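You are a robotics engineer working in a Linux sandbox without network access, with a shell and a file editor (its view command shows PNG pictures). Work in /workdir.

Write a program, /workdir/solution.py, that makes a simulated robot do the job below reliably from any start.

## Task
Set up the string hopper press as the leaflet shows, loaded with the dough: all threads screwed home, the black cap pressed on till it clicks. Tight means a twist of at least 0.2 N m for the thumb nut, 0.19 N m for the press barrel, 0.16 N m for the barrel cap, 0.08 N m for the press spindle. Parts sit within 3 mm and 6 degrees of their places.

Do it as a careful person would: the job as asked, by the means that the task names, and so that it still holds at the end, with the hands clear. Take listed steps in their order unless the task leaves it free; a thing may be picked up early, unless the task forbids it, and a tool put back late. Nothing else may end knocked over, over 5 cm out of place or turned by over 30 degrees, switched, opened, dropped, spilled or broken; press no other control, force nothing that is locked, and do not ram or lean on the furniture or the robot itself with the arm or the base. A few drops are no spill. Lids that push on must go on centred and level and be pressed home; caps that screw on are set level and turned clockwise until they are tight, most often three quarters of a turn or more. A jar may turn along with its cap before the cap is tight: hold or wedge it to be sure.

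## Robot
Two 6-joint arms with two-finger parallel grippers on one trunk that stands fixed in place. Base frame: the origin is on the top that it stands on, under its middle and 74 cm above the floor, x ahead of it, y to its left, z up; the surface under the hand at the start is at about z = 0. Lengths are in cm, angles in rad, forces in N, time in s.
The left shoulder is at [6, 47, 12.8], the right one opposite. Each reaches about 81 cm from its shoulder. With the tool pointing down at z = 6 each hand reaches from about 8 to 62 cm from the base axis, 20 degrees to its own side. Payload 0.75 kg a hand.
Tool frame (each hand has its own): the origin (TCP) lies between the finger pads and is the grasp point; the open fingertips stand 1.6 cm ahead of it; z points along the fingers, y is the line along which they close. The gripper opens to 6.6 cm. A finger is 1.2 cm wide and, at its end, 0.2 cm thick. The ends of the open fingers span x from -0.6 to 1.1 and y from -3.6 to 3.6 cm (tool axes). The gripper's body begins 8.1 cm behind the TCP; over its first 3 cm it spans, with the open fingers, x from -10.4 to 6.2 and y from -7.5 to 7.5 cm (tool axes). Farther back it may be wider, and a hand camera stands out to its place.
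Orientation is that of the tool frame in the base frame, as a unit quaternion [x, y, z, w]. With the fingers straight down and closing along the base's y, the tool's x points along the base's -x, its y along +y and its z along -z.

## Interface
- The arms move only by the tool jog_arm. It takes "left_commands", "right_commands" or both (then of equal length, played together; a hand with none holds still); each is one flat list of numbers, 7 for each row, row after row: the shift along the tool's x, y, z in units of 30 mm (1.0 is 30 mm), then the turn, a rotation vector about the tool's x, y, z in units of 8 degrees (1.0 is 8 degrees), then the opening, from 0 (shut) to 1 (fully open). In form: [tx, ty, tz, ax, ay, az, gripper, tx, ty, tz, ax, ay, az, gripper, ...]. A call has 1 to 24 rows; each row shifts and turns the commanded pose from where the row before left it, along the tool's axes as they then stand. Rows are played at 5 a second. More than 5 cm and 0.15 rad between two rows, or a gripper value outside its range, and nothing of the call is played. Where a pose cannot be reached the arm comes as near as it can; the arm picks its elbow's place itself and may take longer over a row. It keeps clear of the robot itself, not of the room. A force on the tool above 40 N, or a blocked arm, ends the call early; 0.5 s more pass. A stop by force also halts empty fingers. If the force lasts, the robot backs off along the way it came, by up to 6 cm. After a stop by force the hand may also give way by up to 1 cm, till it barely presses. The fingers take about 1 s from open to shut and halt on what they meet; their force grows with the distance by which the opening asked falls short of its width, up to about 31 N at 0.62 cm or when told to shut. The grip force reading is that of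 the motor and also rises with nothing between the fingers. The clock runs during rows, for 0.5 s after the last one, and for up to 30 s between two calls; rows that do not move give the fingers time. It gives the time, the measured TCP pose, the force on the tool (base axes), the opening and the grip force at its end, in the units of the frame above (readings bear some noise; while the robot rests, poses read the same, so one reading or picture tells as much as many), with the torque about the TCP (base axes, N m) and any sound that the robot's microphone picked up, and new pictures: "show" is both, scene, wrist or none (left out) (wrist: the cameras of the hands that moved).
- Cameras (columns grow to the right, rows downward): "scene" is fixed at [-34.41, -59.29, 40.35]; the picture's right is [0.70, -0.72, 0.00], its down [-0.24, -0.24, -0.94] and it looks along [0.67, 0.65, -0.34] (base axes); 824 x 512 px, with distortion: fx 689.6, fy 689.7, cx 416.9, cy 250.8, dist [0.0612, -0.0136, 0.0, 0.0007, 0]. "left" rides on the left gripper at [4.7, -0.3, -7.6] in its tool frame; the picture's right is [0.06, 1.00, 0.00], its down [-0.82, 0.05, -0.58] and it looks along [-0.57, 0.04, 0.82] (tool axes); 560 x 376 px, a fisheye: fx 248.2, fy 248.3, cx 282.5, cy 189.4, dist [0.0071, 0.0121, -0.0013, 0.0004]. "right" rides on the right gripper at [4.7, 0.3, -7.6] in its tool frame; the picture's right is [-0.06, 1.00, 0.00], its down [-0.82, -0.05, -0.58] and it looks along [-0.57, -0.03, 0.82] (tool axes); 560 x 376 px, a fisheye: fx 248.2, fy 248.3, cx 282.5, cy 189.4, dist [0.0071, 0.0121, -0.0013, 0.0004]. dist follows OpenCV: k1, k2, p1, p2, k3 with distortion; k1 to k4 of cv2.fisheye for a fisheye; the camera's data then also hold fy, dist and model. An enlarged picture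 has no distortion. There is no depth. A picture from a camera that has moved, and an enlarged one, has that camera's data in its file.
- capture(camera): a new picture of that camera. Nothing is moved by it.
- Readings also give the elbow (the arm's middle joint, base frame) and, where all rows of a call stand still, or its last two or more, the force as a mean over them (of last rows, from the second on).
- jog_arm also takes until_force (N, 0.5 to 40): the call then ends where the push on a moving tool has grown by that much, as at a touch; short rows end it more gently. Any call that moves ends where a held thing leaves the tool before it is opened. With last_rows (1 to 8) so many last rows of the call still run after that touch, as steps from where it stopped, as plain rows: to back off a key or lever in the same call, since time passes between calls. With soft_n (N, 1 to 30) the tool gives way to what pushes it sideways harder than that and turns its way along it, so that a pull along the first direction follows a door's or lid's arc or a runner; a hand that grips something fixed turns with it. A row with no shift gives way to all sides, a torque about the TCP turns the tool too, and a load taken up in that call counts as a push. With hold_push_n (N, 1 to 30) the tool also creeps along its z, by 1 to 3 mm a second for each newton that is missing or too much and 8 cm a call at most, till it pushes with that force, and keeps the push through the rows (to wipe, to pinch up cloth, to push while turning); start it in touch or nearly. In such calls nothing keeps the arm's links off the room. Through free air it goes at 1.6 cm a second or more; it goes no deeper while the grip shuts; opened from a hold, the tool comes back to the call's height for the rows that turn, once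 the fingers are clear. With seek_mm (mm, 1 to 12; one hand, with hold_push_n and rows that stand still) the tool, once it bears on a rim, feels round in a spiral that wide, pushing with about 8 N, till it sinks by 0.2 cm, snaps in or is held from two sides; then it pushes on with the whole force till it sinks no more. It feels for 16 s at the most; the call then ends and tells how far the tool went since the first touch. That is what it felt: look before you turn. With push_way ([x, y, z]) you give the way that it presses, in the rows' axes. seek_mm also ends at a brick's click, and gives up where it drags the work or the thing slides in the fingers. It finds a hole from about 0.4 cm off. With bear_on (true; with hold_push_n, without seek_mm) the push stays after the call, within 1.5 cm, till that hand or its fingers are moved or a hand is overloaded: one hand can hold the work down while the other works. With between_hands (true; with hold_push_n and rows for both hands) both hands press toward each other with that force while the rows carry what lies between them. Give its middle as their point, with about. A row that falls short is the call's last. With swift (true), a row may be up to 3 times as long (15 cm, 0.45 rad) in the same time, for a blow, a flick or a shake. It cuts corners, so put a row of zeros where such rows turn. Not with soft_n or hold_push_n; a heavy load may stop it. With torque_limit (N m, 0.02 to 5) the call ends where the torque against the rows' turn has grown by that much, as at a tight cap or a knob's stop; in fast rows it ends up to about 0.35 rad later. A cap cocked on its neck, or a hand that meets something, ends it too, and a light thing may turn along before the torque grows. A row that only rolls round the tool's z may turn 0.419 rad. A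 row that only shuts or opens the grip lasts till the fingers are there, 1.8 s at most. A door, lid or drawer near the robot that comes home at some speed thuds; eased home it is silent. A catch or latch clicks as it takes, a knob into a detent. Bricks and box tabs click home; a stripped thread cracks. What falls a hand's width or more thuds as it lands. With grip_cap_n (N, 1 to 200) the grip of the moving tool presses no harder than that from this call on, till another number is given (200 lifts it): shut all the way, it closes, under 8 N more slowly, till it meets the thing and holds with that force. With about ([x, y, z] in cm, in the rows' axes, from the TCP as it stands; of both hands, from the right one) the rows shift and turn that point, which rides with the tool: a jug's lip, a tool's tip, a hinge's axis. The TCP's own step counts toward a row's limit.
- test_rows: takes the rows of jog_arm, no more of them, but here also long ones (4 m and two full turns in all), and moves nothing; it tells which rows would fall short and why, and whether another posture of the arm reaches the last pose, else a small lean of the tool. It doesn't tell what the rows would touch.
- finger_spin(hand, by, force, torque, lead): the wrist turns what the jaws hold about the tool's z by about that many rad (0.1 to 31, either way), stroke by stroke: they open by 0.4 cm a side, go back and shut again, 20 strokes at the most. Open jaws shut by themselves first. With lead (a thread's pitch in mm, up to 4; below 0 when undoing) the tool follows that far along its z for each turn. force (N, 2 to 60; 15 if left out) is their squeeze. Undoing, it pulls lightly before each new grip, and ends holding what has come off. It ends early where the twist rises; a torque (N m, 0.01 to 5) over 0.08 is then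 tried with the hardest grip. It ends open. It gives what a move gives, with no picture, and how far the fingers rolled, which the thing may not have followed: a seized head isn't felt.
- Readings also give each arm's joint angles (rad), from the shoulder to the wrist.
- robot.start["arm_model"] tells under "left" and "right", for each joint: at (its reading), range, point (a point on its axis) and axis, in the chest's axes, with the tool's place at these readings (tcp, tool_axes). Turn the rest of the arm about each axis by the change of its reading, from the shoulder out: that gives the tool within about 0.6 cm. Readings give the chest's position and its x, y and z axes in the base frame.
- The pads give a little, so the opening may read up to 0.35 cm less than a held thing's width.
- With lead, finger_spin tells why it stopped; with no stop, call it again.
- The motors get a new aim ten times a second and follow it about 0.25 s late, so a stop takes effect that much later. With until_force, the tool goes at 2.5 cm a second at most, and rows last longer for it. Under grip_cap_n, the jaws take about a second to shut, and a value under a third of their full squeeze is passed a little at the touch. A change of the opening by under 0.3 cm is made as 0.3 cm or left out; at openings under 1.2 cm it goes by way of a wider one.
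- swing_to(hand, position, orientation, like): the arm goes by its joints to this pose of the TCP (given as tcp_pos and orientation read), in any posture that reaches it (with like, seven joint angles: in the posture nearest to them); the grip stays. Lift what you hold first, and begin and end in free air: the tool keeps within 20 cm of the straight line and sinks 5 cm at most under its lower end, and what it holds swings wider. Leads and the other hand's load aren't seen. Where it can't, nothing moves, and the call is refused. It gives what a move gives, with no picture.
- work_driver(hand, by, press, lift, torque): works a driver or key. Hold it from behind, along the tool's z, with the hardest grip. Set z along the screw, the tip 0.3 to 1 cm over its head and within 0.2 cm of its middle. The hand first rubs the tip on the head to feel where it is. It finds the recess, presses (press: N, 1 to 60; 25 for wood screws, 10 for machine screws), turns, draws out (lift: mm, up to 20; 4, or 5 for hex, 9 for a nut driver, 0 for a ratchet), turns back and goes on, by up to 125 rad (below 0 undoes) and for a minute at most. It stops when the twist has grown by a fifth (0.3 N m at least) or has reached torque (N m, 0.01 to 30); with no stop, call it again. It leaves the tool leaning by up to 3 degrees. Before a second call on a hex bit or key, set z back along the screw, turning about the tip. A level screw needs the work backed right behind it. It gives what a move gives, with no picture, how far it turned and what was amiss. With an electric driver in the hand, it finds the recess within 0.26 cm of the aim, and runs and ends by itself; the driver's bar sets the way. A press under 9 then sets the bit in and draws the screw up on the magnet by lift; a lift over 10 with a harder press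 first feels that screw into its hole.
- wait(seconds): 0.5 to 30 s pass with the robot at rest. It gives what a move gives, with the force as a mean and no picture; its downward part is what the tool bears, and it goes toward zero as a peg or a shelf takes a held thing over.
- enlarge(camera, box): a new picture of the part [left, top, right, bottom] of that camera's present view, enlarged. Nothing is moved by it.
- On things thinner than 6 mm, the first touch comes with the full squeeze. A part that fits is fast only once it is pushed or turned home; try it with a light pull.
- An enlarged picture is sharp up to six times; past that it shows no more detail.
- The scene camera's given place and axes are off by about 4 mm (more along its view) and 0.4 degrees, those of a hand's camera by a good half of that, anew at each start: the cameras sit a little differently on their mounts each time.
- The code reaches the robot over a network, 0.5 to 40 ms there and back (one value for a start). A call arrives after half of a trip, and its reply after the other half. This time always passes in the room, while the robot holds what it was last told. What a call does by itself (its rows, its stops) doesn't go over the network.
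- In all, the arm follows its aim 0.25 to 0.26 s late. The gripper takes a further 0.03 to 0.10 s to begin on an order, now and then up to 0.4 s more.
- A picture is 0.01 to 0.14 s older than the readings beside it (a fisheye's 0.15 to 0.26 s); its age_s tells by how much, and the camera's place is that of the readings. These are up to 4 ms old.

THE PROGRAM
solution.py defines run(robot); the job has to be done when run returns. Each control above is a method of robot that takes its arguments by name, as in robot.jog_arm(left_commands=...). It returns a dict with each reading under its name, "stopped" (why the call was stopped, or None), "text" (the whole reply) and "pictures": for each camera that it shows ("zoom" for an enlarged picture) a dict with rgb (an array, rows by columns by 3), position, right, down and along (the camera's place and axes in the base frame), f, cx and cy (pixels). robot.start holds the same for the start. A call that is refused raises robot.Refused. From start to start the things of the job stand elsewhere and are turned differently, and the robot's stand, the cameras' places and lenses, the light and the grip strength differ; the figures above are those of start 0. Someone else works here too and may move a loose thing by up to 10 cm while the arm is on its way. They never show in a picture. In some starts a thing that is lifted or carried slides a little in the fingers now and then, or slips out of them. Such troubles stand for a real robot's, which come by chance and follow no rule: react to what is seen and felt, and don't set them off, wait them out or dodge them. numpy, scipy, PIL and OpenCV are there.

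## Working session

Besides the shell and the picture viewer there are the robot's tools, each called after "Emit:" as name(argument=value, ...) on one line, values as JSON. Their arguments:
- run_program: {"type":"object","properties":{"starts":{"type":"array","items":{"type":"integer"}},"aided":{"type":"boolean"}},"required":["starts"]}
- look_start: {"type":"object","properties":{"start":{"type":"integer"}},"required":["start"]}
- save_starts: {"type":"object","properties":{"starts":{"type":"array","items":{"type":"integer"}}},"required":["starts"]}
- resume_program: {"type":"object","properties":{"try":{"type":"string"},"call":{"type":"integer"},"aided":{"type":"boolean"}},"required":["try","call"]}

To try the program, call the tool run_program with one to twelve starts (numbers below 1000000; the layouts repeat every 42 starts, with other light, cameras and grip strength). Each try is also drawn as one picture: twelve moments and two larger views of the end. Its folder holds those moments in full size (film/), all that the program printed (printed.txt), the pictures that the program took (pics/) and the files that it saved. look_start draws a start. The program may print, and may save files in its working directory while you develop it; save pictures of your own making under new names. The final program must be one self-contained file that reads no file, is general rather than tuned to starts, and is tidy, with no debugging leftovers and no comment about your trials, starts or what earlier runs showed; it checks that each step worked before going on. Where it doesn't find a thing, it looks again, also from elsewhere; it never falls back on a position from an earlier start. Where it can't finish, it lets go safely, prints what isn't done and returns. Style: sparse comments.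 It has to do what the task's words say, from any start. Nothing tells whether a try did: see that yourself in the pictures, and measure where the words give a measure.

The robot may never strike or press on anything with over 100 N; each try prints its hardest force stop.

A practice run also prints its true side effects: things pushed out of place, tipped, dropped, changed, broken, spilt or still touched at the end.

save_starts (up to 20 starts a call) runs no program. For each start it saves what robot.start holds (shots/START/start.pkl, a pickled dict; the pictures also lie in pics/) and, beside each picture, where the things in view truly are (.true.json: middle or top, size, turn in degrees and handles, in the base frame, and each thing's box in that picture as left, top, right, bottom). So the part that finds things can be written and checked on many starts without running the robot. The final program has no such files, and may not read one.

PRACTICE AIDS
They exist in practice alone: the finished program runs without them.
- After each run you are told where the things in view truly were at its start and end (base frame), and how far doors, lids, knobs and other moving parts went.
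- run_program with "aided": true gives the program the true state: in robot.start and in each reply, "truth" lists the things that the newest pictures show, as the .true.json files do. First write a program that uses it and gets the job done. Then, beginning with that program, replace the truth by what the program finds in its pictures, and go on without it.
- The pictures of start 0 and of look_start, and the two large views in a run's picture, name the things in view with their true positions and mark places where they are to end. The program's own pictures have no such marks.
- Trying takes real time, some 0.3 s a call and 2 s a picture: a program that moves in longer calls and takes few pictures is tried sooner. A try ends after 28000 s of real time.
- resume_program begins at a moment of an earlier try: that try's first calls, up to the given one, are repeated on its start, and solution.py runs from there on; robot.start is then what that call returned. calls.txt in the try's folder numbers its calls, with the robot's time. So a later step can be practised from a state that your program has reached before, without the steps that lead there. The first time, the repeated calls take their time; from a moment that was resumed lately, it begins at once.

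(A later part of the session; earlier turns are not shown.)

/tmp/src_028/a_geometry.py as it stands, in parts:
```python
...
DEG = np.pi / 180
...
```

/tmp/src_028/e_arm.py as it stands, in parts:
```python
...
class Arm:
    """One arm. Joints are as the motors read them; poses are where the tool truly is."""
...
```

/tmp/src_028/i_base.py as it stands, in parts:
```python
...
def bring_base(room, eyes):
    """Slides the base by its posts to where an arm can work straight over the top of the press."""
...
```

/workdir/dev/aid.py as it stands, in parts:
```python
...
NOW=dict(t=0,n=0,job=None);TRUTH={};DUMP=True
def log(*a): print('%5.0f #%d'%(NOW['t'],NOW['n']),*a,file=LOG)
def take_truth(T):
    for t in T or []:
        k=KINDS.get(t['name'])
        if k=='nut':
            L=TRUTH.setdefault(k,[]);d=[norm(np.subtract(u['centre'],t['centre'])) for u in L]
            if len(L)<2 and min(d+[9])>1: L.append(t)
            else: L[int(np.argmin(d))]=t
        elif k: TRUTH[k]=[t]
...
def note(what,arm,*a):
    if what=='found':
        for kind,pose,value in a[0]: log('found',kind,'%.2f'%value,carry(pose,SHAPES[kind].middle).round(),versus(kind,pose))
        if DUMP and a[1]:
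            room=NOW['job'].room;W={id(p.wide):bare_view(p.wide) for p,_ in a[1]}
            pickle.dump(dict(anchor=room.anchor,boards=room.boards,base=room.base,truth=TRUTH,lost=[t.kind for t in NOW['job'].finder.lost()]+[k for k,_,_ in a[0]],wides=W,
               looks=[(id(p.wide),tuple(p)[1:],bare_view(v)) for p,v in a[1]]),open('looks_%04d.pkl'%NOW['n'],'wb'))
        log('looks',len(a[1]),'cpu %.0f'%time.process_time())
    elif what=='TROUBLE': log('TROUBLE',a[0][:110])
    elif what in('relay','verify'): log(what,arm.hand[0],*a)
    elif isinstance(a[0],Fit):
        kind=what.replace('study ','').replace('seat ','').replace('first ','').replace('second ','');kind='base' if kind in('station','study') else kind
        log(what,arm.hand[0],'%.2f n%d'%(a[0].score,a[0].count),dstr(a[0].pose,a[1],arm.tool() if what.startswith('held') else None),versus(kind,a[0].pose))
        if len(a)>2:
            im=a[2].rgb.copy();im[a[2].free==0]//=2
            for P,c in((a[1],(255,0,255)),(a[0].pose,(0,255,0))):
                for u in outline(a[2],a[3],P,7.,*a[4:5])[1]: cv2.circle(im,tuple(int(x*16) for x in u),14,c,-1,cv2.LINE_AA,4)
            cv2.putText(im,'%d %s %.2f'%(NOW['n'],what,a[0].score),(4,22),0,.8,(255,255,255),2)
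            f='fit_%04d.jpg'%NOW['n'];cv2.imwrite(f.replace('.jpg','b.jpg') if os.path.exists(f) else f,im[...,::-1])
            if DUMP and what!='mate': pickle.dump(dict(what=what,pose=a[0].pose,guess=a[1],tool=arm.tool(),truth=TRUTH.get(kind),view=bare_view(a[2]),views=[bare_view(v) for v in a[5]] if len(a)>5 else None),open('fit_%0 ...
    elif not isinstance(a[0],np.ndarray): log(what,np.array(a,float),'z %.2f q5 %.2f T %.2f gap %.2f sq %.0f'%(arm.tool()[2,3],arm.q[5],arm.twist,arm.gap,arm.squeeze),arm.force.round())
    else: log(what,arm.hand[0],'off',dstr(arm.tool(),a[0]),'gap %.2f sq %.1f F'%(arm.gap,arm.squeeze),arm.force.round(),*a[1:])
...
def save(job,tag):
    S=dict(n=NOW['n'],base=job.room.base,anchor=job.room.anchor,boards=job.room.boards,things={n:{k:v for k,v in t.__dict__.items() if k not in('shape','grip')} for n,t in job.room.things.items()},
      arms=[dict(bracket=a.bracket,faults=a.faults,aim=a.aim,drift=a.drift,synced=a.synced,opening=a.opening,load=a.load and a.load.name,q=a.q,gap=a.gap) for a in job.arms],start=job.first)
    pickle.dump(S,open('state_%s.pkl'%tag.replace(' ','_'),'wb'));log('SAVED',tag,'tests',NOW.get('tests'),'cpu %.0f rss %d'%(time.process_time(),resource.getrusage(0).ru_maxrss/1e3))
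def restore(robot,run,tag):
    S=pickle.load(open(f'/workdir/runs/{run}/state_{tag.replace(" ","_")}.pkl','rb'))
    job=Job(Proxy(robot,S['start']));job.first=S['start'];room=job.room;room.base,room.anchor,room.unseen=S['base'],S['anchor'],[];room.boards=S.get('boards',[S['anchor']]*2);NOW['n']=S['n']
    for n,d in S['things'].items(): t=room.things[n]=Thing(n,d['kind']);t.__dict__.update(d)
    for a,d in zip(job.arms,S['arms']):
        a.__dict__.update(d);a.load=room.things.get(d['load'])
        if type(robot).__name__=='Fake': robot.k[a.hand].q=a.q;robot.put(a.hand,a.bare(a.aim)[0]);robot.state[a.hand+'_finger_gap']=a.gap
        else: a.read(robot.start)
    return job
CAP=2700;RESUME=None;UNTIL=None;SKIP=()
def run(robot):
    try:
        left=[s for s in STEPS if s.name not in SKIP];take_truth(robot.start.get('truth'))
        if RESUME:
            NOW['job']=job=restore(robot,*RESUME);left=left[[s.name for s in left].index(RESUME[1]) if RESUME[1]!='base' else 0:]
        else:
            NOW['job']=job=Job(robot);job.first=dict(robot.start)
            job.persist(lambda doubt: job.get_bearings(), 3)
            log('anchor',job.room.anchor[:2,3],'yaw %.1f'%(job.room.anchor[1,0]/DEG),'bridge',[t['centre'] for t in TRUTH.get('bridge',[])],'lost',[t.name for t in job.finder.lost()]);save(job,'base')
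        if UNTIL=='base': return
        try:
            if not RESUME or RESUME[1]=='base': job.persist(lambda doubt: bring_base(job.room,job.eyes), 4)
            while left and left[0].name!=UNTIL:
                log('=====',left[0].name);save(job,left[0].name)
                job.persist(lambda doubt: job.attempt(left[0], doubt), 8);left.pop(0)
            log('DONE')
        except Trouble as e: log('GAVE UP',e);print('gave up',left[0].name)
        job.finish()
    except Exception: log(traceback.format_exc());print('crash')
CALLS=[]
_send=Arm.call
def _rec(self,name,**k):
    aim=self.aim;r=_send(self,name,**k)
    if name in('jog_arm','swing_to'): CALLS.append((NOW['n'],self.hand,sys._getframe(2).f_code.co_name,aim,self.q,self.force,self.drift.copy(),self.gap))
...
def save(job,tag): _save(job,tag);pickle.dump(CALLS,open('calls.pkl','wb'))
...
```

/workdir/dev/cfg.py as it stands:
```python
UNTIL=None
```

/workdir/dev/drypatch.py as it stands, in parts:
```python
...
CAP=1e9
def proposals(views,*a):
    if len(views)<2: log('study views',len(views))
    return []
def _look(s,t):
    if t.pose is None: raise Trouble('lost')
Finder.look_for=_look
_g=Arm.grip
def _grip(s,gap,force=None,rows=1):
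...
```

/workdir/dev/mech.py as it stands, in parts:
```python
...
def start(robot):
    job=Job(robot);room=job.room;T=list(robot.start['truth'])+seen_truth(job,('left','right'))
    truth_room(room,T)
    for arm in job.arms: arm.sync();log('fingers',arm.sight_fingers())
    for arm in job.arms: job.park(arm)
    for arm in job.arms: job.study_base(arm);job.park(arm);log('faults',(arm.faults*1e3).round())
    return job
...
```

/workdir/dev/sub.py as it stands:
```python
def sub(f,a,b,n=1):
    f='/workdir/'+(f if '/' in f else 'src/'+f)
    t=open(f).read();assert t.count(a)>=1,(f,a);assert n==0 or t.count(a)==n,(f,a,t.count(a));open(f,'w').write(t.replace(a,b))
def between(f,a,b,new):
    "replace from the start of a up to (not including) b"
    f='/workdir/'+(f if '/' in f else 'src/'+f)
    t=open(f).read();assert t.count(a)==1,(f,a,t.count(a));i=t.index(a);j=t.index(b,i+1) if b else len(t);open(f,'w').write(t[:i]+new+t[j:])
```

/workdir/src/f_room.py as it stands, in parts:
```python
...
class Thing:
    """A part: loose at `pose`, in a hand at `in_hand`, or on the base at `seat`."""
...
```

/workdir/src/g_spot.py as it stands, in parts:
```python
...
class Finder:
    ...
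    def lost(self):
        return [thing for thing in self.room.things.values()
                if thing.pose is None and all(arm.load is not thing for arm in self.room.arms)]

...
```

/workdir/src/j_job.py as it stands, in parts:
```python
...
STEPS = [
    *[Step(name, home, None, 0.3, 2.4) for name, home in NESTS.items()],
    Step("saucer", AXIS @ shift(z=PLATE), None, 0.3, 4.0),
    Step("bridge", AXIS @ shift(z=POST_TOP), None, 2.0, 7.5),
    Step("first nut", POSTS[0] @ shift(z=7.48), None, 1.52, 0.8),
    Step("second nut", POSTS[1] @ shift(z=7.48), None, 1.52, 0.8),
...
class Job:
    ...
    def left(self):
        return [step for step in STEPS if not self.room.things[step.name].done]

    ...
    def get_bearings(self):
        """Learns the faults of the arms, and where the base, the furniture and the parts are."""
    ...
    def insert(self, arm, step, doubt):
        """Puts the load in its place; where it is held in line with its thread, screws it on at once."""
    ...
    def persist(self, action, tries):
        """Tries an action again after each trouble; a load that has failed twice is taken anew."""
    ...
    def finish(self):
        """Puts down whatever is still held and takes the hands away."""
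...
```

```bash
cd /workdir && cat src/h_hands.py; cat dev/dry.py dev/all.sh dev/exp_nut.py
```

```text
# ---------------------------------------------------------------- taking, setting down and screwing

# where the pads meet a part's axis (from above, from the side), its width there, and how far the tips go past
Grip = namedtuple("Grip", "kind height leaning_height width past force play endwise", defaults=(31, 1.3, False))
GRIPS = {grip.kind: grip for grip in [
    *[Grip(name, 0.75, 0.7, 4.0, 0.4, 20) for name in NESTS], Grip("steel disc", 0.83, 0.78, 4.0, 0.33, 20),
    Grip("saucer", 1.63, 1.85, 0.12, 0.4), Grip("bridge", 0.24, 0.24, 5.58, 0.6), Grip("nut", 1.2, 1.2, 2.75, 0.85),
    Grip("dough", 3.2, 2.8, 2.9, 1.0, 2.5, 1.8), Grip("barrel", 7.5, 4.6, 4.8, 0.9), Grip("piston", 2.4, 2.2, 1.38, 0.45),
    Grip("cap", 2.6, 2.6, 2.57, 0.6), Grip("spindle", 5.07, 5.07, 2.76, 0.7), Grip("wheel", 1.2, 1.2, 2.61, 0.4),
    Grip("black cap", 0.8, 0.8, 2.0, 0.45)]}
OTHER_HOLDS = {"spindle": [(3.2, 1.35), (2.0, 1.35)], "barrel": [(2.8, 4.8), (6.2, 4.8)], "piston": [(0.75, 4.0)],
               "cap": [(1.2, 5.7), (0.5, 5.7)], "dough": [(1.6, 2.9)], **{name: [(0.3, 4.0)] for name in [*NESTS, "steel disc"]}}
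Thread = namedtuple("Thread", "pitch length tight")
THREADS = {"nut": Thread(0.125, 0.77, 0.2), "barrel": Thread(0.2, 0.62, 0.19), "cap": Thread(0.2, 0.6, 0.16),
           "spindle": Thread(0.4, 2.05, 0.08)}
TIPS, PAD_MIDDLE, STROKE = 1.55, 0.36, 2.85
FLIP = np.diag([-1.0, 1, -1, 1])


def makeshifts(kind):
    """The usual grip, and others by which a part may be got out of a tight place."""
    usual, length = GRIPS[kind], SHAPES[kind].high[2]
    grips = [usual] + [usual._replace(height=height, leaning_height=height, width=width, past=min(usual.past, 0.3 * width))
                       for height, width in OTHER_HOLDS.get(kind, [])]
    if kind in ("nut", "black cap", "dough", "piston", "cap"):
        grips.append(usual._replace(height=length / 2, width=length - 0.3 * (kind == "dough"), endwise=True))
    return grips + [grip._replace(play=grip.play - 0.75) for grip in grips]


def grasps(grip, leans):
    """Tool frames in a part's own frame, and what speaks against each."""
    kind, frames, drawbacks = grip.kind, [], []
    for lean in [lean for lean in leans if not (grip.endwise and lean)]:
        place = shift(z=grip.leaning_height if abs(lean) > 20 else grip.height) @ spin(grip.endwise * np.pi / 2, X)
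        if kind == "saucer":
            place = shift(0, 4.45) @ place @ spin(-15 * DEG, X)
        pad = shift(-0.07 if kind in THREADS and not lean else -PAD_MIDDLE, 0, grip.past - TIPS)
        for back in (0, min(0.5, grip.past - 0.1)):
            for half in (0, np.pi) if kind == "saucer" or grip.endwise else (0,):
                for roll in (0, np.pi) if kind == "bridge" else np.arange(24) * np.pi / 12:
                    frames.append(spin(roll) @ place @ spin(lean * DEG, Y) @ FLIP @ spin(half) @ pad @ shift(z=-back))
                    drawbacks.append(abs(lean) / 15 + 2.5 * (back > 0))
    return np.reshape(frames, (-1, 4, 4)), np.array(drawbacks)


def likenesses(kind):
    """The turns that leave a part looking the same."""
    folds = FOLDS[kind] if kind in FOLDS and kind != "spindle" else 24
    return np.array([spin(2 * np.pi * k / folds) for k in range(folds)])


def approach_gap(grip, leaving=False):
    return min(grip.width + (0.55 if leaving and grip == GRIPS["piston"] else grip.play), WIDEST)


def in_line(thing):
    """Whether a roll of the wrist turns the load about its own axis."""
    middle = carry(thing.in_hand, (0, 0, thing.grip.height))
    return angle_between(thing.in_hand[:3, 2], -Z) < 3 * DEG and norm(middle[:2] - (0.07, 0)) < 0.3


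class Hands:
    def __init__(self, room, eyes):
        self.room, self.eyes = room, eyes

    def costs(self, arm, poses, lift):
        """Joints and strain for tool poses that also have to be reached from `lift` cm above."""
        q, reached = arm.solve(poses)
        above = poses.copy()
        above[..., 2, 3] += lift
        high, also = arm.solve(above)
        good = reached & also & (abs(high - q).max(-1) < 0.8) & (poses[..., 2, 2] < -0.4) & (abs(poses[..., 2, 1]) < 0.75)
        return q, np.where(good, np.maximum(strain(q), strain(high)), np.inf)

    def room_for(self, arm, pose, grip, solids, links=True, leaving=False):
        """How clear the open hand stays on its way in to a pose."""
        q, reached = arm.solve([pose @ shift(z=-back) for back in (3.5, 1.2, 0)])
        if not reached.all():
            return -1
        space = self.room.clearance(arm, q, hand_balls(approach_gap(grip, leaving)), solids, 1.0, links).min()
        if links and space > -0.6 and not (self.room.allowed(arm, q[:1], 0.7) and self.room.allowed(arm, q[1:], 0.7)):
            return -1
        return space

    def room_to_take(self, arm, thing, grip, pose, grasp, solids):
        own = self.room_for(arm, pose @ grasp, grip, thing.shape.placed(pose), False) + 0.3
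        return own if own < 0 else min(own, self.room_for(arm, pose @ grasp, grip, solids) + thing.leeway)

    def plan(self, thing, grip, pose, goal, leans, lift):
        """The best arm and grasp for taking a thing that lies at a pose to its goal."""
        frames, drawbacks = grasps(grip, leans)
        goals, options = goal @ likenesses(thing.kind), []
        for arm in self.room.arms:
            taking = self.costs(arm, pose @ frames, 3.0)[1] + drawbacks
            for k in np.flatnonzero(np.isfinite(taking)):
                setting = self.costs(arm, goals @ frames[k], lift)[1]
                if np.isfinite(setting).any():
                    options.append((taking[k] + setting.min(), arm, frames[k], setting))
        there, best = self.room.solids([thing]), None
        for cost, arm, grasp, setting in sorted(options, key=lambda option: option[0]):
            if best and cost > best[0]:
                break
            space = self.room_to_take(arm, thing, grip, pose, grasp, there)
            for k in np.argsort(setting)[:12] if space > 0.05 else []:
                if np.isfinite(setting[k]) and self.room_for(arm, goals[k] @ grasp, grip, there, True, True) > -0.1:
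                    cost += setting[k] - setting.min() + 4 * max(0.6 - space, 0)
                    if not best or cost < best[0]:
                        best = cost, arm, grasp, goals[k]
                    break
        return best

    def ease(self, arm, thing, grip, pose, lean, lift):
        """The least cost of holding a thing at a pose with one lean of the hand."""
        frames, drawbacks = grasps(grip, [lean])
        costs, solids = self.costs(arm, pose @ frames, lift)[1] + drawbacks / 2, self.room.solids([thing])
        for k in np.argsort(costs):
            if np.isfinite(costs[k]) and self.room_to_take(arm, thing, grip, pose, frames[k], solids) > 0.05:
                return costs[k]
        return np.inf

    def holds(self, arm, grip):
        return abs(arm.gap - grip.width) < (0.6 if grip.kind == "dough" else 0.45) and arm.gap > 0.04 and not arm.slipped

    def close(self, arm, thing):
        grip, held = thing.grip, inverse(arm.tool()) @ thing.pose
        arm.slipped = False
        arm.grip(0, grip.force, 2)
        if not self.holds(arm, grip):
            thing.misses += 1
            arm.grip(approach_gap(grip, True), rows=2)
            raise Trouble(f"the fingers missed the {thing.name}")
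        if thing.kind != "saucer":
            held[1, 3] -= carry(held, (0, 0, grip.height))[1]
        thing.lose()
        arm.load, thing.in_hand, thing.handled = thing, held, True
        thing.leeway, thing.misses, thing.leads = 0, 0, None

    def take(self, arm, thing, grip, grasp):
        """Measures the thing from just above it, closes the fingers on it and lifts it."""
        self.room.make_way(arm)
        thing.grip = grip
        arm.grip(max(approach_gap(grip), 4.5), 200)
        for _ in range(3):
            before = thing.pose
            self.room.travel(arm, arm.solve(thing.pose @ grasp @ shift(z=-3.5))[0])
            arm.rest()
            self.eyes.loose_thing(arm, thing)
            grasp = grasp if thing.kind == "bridge" else unspun(thing.pose, before) @ grasp
            if norm(difference(thing.pose @ grasp, before @ grasp)[:3]) < 1.2:
                break
        goal = thing.pose @ grasp
        arm.opening = approach_gap(grip) / WIDEST
        arm.line(goal @ shift(z=-1.6))
        arm.settle(goal @ shift(z=-1.6), (0, 0, 1), 0.2, 0.5, 0.03, 4, goal[:3, 2])
        arm.line(goal @ shift(z=-0.1), 0.5)
        arm.settle(goal, (0, 0, 1), 0.06 if thing.kind in THREADS else 0.12, 0.1, 0.02, 10, goal[:3, 2])
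        note("settled", arm, goal)
        arm.rest()
        note("rested", arm, goal)
        self.close(arm, thing)
        note("grip", arm, goal)
        arm.line(moved(arm.tool(), 3.0 * Z), 1.0)
        arm.rest()
        self.eyes.held_thing(arm)

    def placing(self, arm, goal, lift, wound=False):
        """Of all the turns of the load that look the same at the goal, the one the arm manages best."""
        thing, solids = arm.load, self.room.solids()
        poses = goal @ likenesses(thing.kind) @ inverse(thing.in_hand)
        q, cost = self.costs(arm, poses, lift)
        cost = cost + (abs(q[:, 5] + 2.5) if wound else norm((q - arm.q) * LEVERS, axis=1) / 100)
        space = np.array([self.room_for(arm, pose, thing.grip, solids, True, True) if np.isfinite(c) else -1
                          for pose, c in zip(poses, cost)])
        if space.max() < -0.25:
            raise Trouble(f"the {thing.name} cannot be set down as it is held")
        return likenesses(thing.kind)[np.argmin(np.where(space < -0.25, np.inf, cost - 4 * np.minimum(space, 0.6)))]

    def lower(self, arm, goal, heights, across=0.05):
        """Brings the load down over its goal, lining it up at each of the heights."""
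        back, foot = inverse(arm.load.in_hand), arm.load.in_hand[:3, 3]
        for height in heights:
            arm.line(moved(goal, height * Z) @ back, 0.6)
            arm.settle(moved(goal, height * Z) @ back, foot, across, 0.15, 0.012)

    def height_over(self, arm, goal):
        return (arm.tool() @ arm.load.in_hand)[2, 3] - goal[2, 3]

    def dip(self, arm, mouth, depth):
        """Lowers the load into a mouth by the shoulder alone, so that it does not drift; tells whether it went in."""
        down = np.eye(6)[1] / norm(mouth[:2, 3] - arm.shoulder[:2])
        hover = arm.tool(arm.solve(mouth @ inverse(arm.load.in_hand))[0] - 0.25 * down)
        arm.settle(hover, arm.load.in_hand[:3, 3], 0.05, 0.12, 0.012, 14)
        note("hover", arm, hover)
        arm.follow([arm.q + down * (self.height_over(arm, mouth) + depth)], 0.25)
        note("dip", arm, moved(mouth, -depth * Z) @ inverse(arm.load.in_hand), depth)
        return self.height_over(arm, mouth) < -depth / 2

    def sink(self, arm, goal, entry):
        """Feels the load into a mouth `entry` cm above its goal and presses it lightly in, stirring it where it sticks."""
        thing, ahead = arm.load, 0.14 * unit(cross(arm.tool()[:3, 1], Z))
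        back, rock, deep = inverse(thing.in_hand), 0.5 * (thing.kind == "wheel"), entry > 0.6
        for offset in [0 * Z] + deep * [ahead, -ahead, cross(Z, ahead), cross(ahead, Z)]:
            if self.dip(arm, moved(goal, offset + entry * Z), 0.5 if deep else entry + 0.1):
                goal = moved(goal, offset)
                break
        for press, stir in ((0.05, 0), (0.3, 0), (0.3, 0.2), (0.4, 0.4))[not deep:]:
            if self.height_over(arm, goal) < (0.35 if deep and thing.kind != "nut" else 0.2) or arm.clicked:
                break
            depth = max(self.height_over(arm, goal) - 0.3, 0) if stir else 0
            path = [moved(goal, stir * heading(a) * (a < 7) + (depth - press) * Z) @ spin(rock * stir * np.sin(2 * a) * (a < 7)) @ back
                    for a in np.arange(10 if stir else 1) * 0.8]
            arm.follow(arm.solve(path)[0], 0.25)
            note("sink", arm, goal @ back, press)
        arm.rest()
        off = difference(arm.tool() @ thing.in_hand, goal)
        if (off[2] > (0.3 if thing.kind == "nut" else 0.5) or norm(off[:2]) > 0.4) and not arm.clicked:
            raise Trouble(f"the {thing.name} does not go in")

    def press(self, arm):
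        """Pushes the load straight down, harder each time, until it clicks."""
        start = arm.tool()
        for depth in np.arange(0.3, 1.9, 0.3):
            if not arm.clicked:
                arm.follow(arm.solve([moved(start, -depth * Z)])[0], 0.15)
                note("press", arm, start, depth)
        arm.rest()
        if not arm.clicked:
            raise Trouble(f"the {arm.load.name} does not click")

    def release(self, arm):
        thing = arm.load
        thing.pose, arm.load = arm.tool() @ thing.in_hand, None
        arm.grip(approach_gap(thing.grip, True), rows=2)

    def back_off(self, arm):
        arm.line(arm.tool() @ shift(z=-3.5), 0.8)
        arm.rest()

    def set_down(self, arm, goal, turn_it=True):
        thing = arm.load
        goal = goal @ self.placing(arm, goal, 3.0) if turn_it else goal
        self.room.travel(arm, arm.solve(moved(goal, 2.5 * Z) @ inverse(thing.in_hand))[0])
        arm.rest()
        if turn_it:
            self.eyes.held_thing(arm)
        self.lower(arm, goal, [0.8], 0.3)
        arm.line(moved(goal, -0.2 * Z) @ inverse(thing.in_hand), 0.25)
        note("down", arm, goal @ inverse(thing.in_hand))
        arm.rest()
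        self.release(arm)
        self.back_off(arm)

    def centre_on(self, arm, thing, axis):
        """Rolls the open hand back, sees the part from two sides on the way, and grips it on the roll axis."""
        grip, views = thing.grip, []
        pose = frame(axis, carry(thing.pose, (0, 0, grip.height))) @ shift(z=-grip.height)
        for roll in (np.pi - STROKE, -STROKE):
            arm.roll(roll - arm.q[5])
            views.append(self.eyes.close_up(arm, thing.shape, pose))
        others = self.eyes.cover([thing])
        fit = match(views, thing.shape, spins(thing.kind, pose), 0.2, (0.004, 0.004, 0.1), others)
        note("regrip", arm, fit, pose, views[-1], thing.shape, others)
        if fit.score < 0.2:
            raise Trouble(f"the {thing.name} is not seen between the fingers")
        thing.pose, tool = fit.pose, arm.tool()
        goal = frame(swing(tool[:3, 2], -axis[:, 2]) @ tool[:3, :3], carry(fit.pose, (0, 0, grip.height)))
        goal = goal @ shift(-0.07, 0, grip.past - TIPS)
        if norm(difference(goal, tool)[:3]) > 0.8:
            arm.line(goal, 0.5)
        arm.settle(goal, (0, 0, 1), 0.06, 0.15, 0.015)
        note("centred", arm, goal)
        arm.rest()
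        self.close(arm, thing)

    def stroke(self, arm, sink):
        """Turns the load clockwise as far as the wrist goes, bearing down on it; tells whether it got stiff."""
        for part in (0.5, 1.0):
            arm.follow(arm.solve([moved(arm.tool(), -sink / 2 * Z)])[0], 0.3)
            start = arm.q[5]
            stiff = arm.roll(part * (STROKE - start), 0.3, torque_limit=0.1)
            arm.load.turns += (arm.q[5] - start) / (2 * np.pi)
            note("stroke", arm, stiff)
            if stiff:
                return True
        return False

    def tighten(self, arm, tight):
        """Turns on in small steps till the twist is well past `tight` or the fingers slip; returns the twist reached."""
        arm.rest(3)
        twists = []
        while len(twists) < 26 and arm.q[5] < 3.0:
            arm.roll(0.025)
            twists.append(arm.twist)
            note("tighten", arm, len(twists))
            if np.mean(twists[-2:]) > 1.6 * tight + 0.12 and len(twists) > 1:
                break
        arm.roll(-max(twists[-1], 0) / 10)
        return np.mean(sorted(twists)[-3:])

    def screw(self, arm, thing, goal):
        """Screws a part that sits on its thread down until it is tight."""
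        thread, twists = THREADS[thing.kind], []
        for _ in range(int(thread.length / thread.pitch * 1.3) + 10):
            if not arm.load:
                self.centre_on(arm, thing, goal[:3, :3])
            try:
                stiff = self.stroke(arm, thread.pitch) and arm.q[5] < 2.35
                if stiff and (self.height_over(arm, goal) < 0.25 or thing.turns * thread.pitch > 0.7 * thread.length):
                    twists.append(self.tighten(arm, thread.tight))
                    thing.tight = max(twists) > thread.tight + (0.1 if len(twists) < 4 else 0.04)
                note("height", arm, self.height_over(arm, goal), thing.turns)
                arm.rest()
            finally:
                self.release(arm)
                thing.seat = inverse(self.room.base) @ thing.pose
            arm.sync()
            if thing.tight:
                return self.back_off(arm)
        raise Trouble(f"the {thing.name} does not get tight")
import sys;sys.path.insert(0,'/workdir/dev')
from fake import *
os.makedirs('/tmp/w',exist_ok=True);os.chdir('/tmp/w')
for f in sorted(glob.glob('/workdir/src/*.py')): exec(compile(open(f).read(),f,'exec'))
for f in ['dev/aid.py','dev/drypatch.py']+sys.argv[2:]: exec(compile(open('/workdir/'+f).read(),f,'exec'))
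for n in map(int,sys.argv[1].split(',')):
    LOG=open(f'/tmp/w/log{n}.txt','w',buffering=1);TRUTH.clear()
    r=Fake(n);t=time.time();run(r);print('start',n,'sim',round(r.t),'calls',r.calls,'pics',r.pictures,'cpu',round(time.time()-t,1),flush=True)
cd /workdir; L=${1:-0,1,2,3,4,5,6,7,8,9}; M=${2:-10,11,12,13,14,15,16,17,18,19}
python dev/dry.py $L > /tmp/d1.txt & python dev/dry.py $M > /tmp/d2.txt; wait
for n in $(echo $L,$M | tr , ' '); do grep -E -B1 "relay|TROUBLE|GAVE|Error|invented|station|study views" /tmp/w/log$n.txt | grep -v "^--" | sed "s/^ *[0-9]* #[0-9]* //; s/ cpu.*//; s/SAVED //" | cut -c1-70 | uniq | head -7 | tr '\n' '|' | sed "s/^./$n: &/; s/|$/\n/"; done
def yaw_of(arm):
    arm.picture();return min(TRUTH['nut'],key=lambda t:norm(arm.tool()[:3,3]-t['centre']))['yaw']
def run(robot):
  try:
    NOW['job']=job=restore(robot,'028_start27','steel disc');room,hands,eyes=job.room,job.hands,job.eyes
    thing=room.things['second nut'];arm=min(job.arms,key=lambda a:norm(a.tool()[:3,3]-thing.middle()))
    log(arm.hand,arm.tool()[:3,3],thing.middle())
    arm.sync();eyes.station(arm);axis=room.base[:3,:3]
    def sweep(n,step,tag):
        y0=yaw_of(arm);T=[];F=[]
        for k in range(n): arm.roll(step);T.append(arm.twist);F.append(arm.force)
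        arm.roll(-T[-1]/10)
        log('SWEEP',tag,'sq %.0f gap %.2f'%(arm.squeeze,arm.gap),'dyaw',y0-yaw_of(arm),'|',' '.join('%d'%round(100*t) for t in T),np.mean(F,0).round())
    def hold(x,past):
        grip,views=thing.grip,[]
        pose=frame(axis,carry(thing.pose,(0,0,grip.height)))@shift(z=-grip.height)
        for roll in (np.pi-2.0,-2.0):
            arm.roll(roll-arm.q[5]);views.append(eyes.close_up(arm,thing.shape,pose))
        fit=match(views,thing.shape,[pose],0.2,(0.004,0.004,0.1),eyes.cover([thing]));thing.pose,tool=fit.pose,arm.tool()
        goal=frame(swing(tool[:3,2],-axis[:,2])@tool[:3,:3],carry(fit.pose,(0,0,grip.height)))@shift(-x,0,past-TIPS)
        if norm(difference(goal,tool)[:3])>0.8: arm.line(goal,0.5)
        arm.settle(goal,(0,0,1),0.05,0.08,0.015);note('centred',arm,goal);arm.rest()
    def let():
        arm.rest();arm.grip(4.1,rows=2);arm.sync()
    arm.grip(4.1,200)
    hold(0.07,0.85);sweep(10,0.025,'free');sweep(10,-0.025,'free back')
    for x,past in [(0.07,0.85),(0.36,0.85),(0.07,1.1),(0.36,1.1),(0.36,0.5),(0.6,1.1)]:
        hold(x,past);arm.grip(0,200,2);arm.rest(2);sweep(28,0.025,(x,past));let()
    hold(0.2,1.0);arm.grip(0,200,2);y0=yaw_of(arm);arm.roll(2.0,0.4);log('FAST',y0-yaw_of(arm),arm.twist);let()
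    hold(0.07,1.0);y0=yaw_of(arm)
    r=arm.call('finger_spin',hand=arm.hand,by=1.5,force=60,torque=0.5);log(r['text']);log('SPIN',y0-yaw_of(arm));arm.lose_aim();arm.sync();arm.grip(4.1,200)
    hold(0.07,1.0);arm.grip(0,200,2);arm.rest(2)
    for step,n in((-0.035,26),(0.035,30)):
        out=[]
        for k in range(n): arm.roll(step);out.append('%d:%d'%(yaw_of(arm),round(100*arm.twist)))
        log('TRACE',' '.join(out))
    let()
  except Exception: log(traceback.format_exc())
```

```bash
cd /workdir && cat > /tmp/e1.py <<'EOF'
import sys;sys.path.insert(0,'dev')
from sub import *
f='dev/aid.py'
sub(f,"if k not in('shape','grip')}","if k not in('shape','grip','leads')}")
sub(f,"for n,d in S['things'].items(): t=room.things[n]=Thing(n,d['kind']);t.__dict__.update(d)","for n,d in S['things'].items(): room.things[n].__dict__.update(d)")
between(f,"CAP=2700;RESUME","CALLS=[]","""CAP=2700;RESUME=None;UNTIL=None;SKIP=()
def run(robot):
    try:
        take_truth(robot.start.get('truth'));names=[s.name for s in STEPS]
        if RESUME:
            NOW['job']=job=restore(robot,*RESUME)
            for n in names[:names.index(RESUME[1]) if RESUME[1]!='base' else 0]: t=job.room.things[n];t.done=t.handled=True
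        else:
            NOW['job']=job=Job(robot);job.first=dict(robot.start)
            job.persist(lambda doubt: job.get_bearings(), 3)
            log('anchor',job.room.anchor[:2,3],'yaw %.1f'%(job.room.anchor[1,0]/DEG),'bridge',[t['centre'] for t in TRUTH.get('bridge',[])],'lost',[t.name for t in job.finder.lost()]);save(job,'base')
        for n in SKIP: job.room.things[n].done=True
        if UNTIL=='base': return
        try:
            if not RESUME or RESUME[1]=='base': job.persist(lambda doubt: bring_base(job.room,job.eyes), 4)
            for _ in range(3*len(STEPS)):
                if not job.left() or job.left()[0].name==UNTIL: break
                name=job.left()[0].name;log('=====',name);save(job,name)
                job.persist(job.advance,10)
            log('DONE')
        except Trouble as e: log('GAVE UP',e);print('gave up',job.left()[0].name)
        job.finish()
    except Exception: log(traceback.format_exc());print('crash')
""")
sub(f,"kind=what.replace('study ','')","kind=what.replace('rummage ','').replace('study ','')")
f='dev/drypatch.py'
sub(f,"def proposals(views,*a):","def proposals(room,views,*a):")
between(f,"def _look(s,t):","_g=Arm.grip","""def _look(s,t,last):
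    if t.pose is not None: yield False
Finder.leads=_look
""")
EOF
cat dev/sub.py; python /tmp/e1.py && sed -n '/^CAP=2700/,/^_send/p' dev/aid.py | tail -5; tail -12 dev/drypatch.py; python build.py dev/aid.py dev/cfg.py && time bash dev/all.sh; cat /tmp/d1.txt /tmp/d2.txt
```

```text
def sub(f,a,b,n=1):
    f='/workdir/'+(f if '/' in f else 'src/'+f)
    t=open(f).read();assert t.count(a)>=1,(f,a);assert n==0 or t.count(a)==n,(f,a,t.count(a));open(f,'w').write(t.replace(a,b))
def between(f,a,b,new):
    "replace from the start of a up to (not including) b"
    f='/workdir/'+(f if '/' in f else 'src/'+f)
    t=open(f).read();assert t.count(a)==1,(f,a,t.count(a));i=t.index(a);j=t.index(b,i+1) if b else len(t);open(f,'w').write(t[:i]+new+t[j:])
        except Trouble as e: log('GAVE UP',e);print('gave up',job.left()[0].name)
        job.finish()
    except Exception: log(traceback.format_exc());print('crash')
CALLS=[]
_send=Arm.call
Finder.leads=_look
_g=Arm.grip
def _grip(s,gap,force=None,rows=1):
    if gap==0:
        p=s.tool()[:3,3];t=min([t for t in NOW['job'].room.things.values() if t.pose is not None],key=lambda t:norm(carry(t.pose,(0,0,t.grip.height))-p)-4.4*(t.kind=='saucer' and t.seat is None));gap=t.grip.width if force!=200 else 1.6
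    return _g(s,gap,force,rows)
Arm.grip=_grip
def _stroke(s,arm,sink):
    arm.roll(1-arm.q[5]);arm.line(moved(arm.tool(),-THREADS[arm.load.kind].length*Z));arm.load.turns+=20;return True
Hands.stroke=_stroke
Hands.tighten=lambda s,arm,t:1
Hands.press=lambda s,arm:None
2751 lines
1: second nut tests 502|relay l [36.  0.  0.] [0. 0. 1.] second nut (1.2, 1.2, 2.75, 0.85, 31,
4: second nut tests 1250|relay l [36.  0.  0.] [0. 0. 1.] second nut (1.2, 1.2, 2.75, 0.85, 31,|black cap tests 1320|relay r [ 44.  -20.    0.9] [0. 0. 1.] black cap (0.8, 0.8, 2.0, 0.45,
6: second nut tests 1709|relay l [34.  2.  0.] [0. 0. 1.] second nut (1.2, 1.2, 2.75, 0.85, 31,
8: second nut tests 1989|relay l [38. 16.  0.] [0. 0. 1.] second nut (1.2, 1.2, 2.75, 0.85, 31,
9: barrel tests 2236|relay r [ 37.87 -38.31   2.93] [ 0.5  -0.86 -0.06] barrel (7.5, 4.6, 4|spindle tests 2260|relay r [37.96 -5.54  0.62] [0.49 0.85 0.17] spindle (5.07, 5.07, 2.76
10: second nut tests 248|relay l [36.  0.  0.] [0. 0. 1.] second nut (1.2, 1.2, 2.75, 0.85, 31,
12: black cap tests 588|relay r [  8.81 -14.     1.  ] [-1.  0.  0.] black cap (0.8, 0.8, 2.0,|relay r [  8. -14.   0.] [0. 0. 1.] black cap (0.8, 0.8, 2.0, 0.45, 31
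14: second nut tests 1432|relay l [42.  24.   0.9] [0. 0. 1.] second nut (1.2, 1.2, 2.75, 0.85, 
15: spindle tests 1705|relay r [ 40. -40.   0.] [0. 0. 1.] black cap (0.8, 0.8, 2.0, 0.45, 31|relay r [ 30.04 -33.54   1.52] [-0.49  0.85  0.17] spindle (5.07, 5.07
18: spindle tests 2526|relay r [ 36.   -37.92   0.62] [-0.   -0.99  0.17] spindle (3.2, 3.2, 
19: first nut tests 2622|relay l [26.  34.   0.9] [0. 0. 1.] first nut (1.2, 1.2, 2.75, 0.85, 3
start 0 sim 1038 calls 970 pics 188 cpu 8.5
start 1 sim 1069 calls 1173 pics 190 cpu 11.3
start 2 sim 1068 calls 1079 pics 190 cpu 8.1
start 3 sim 1001 calls 902 pics 178 cpu 7.5
start 4 sim 1109 calls 1154 pics 195 cpu 12.5
start 5 sim 1038 calls 1024 pics 183 cpu 8.6
start 6 sim 1093 calls 993 pics 190 cpu 10.6
start 7 sim 1014 calls 812 pics 186 cpu 9.1
start 8 sim 1086 calls 1017 pics 193 cpu 11.1
start 9 sim 1132 calls 1132 pics 198 cpu 12.3
start 10 sim 1068 calls 1100 pics 188 cpu 9.3
start 11 sim 1009 calls 917 pics 183 cpu 7.6
start 12 sim 1135 calls 1540 pics 198 cpu 14.3
start 13 sim 990 calls 1021 pics 178 cpu 7.2
start 14 sim 1066 calls 884 pics 193 cpu 10.1
start 15 sim 1159 calls 1110 pics 202 cpu 17.5
start 16 sim 1072 calls 1085 pics 187 cpu 9.2
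start 17 sim 1002 calls 1037 pics 176 cpu 9.4
start 18 sim 1130 calls 1079 pics 195 cpu 12.3
start 19 sim 1036 calls 1075 pics 186 cpu 9.3
real	1m46.966s
user	3m22.099s
sys	0m1.986s
```

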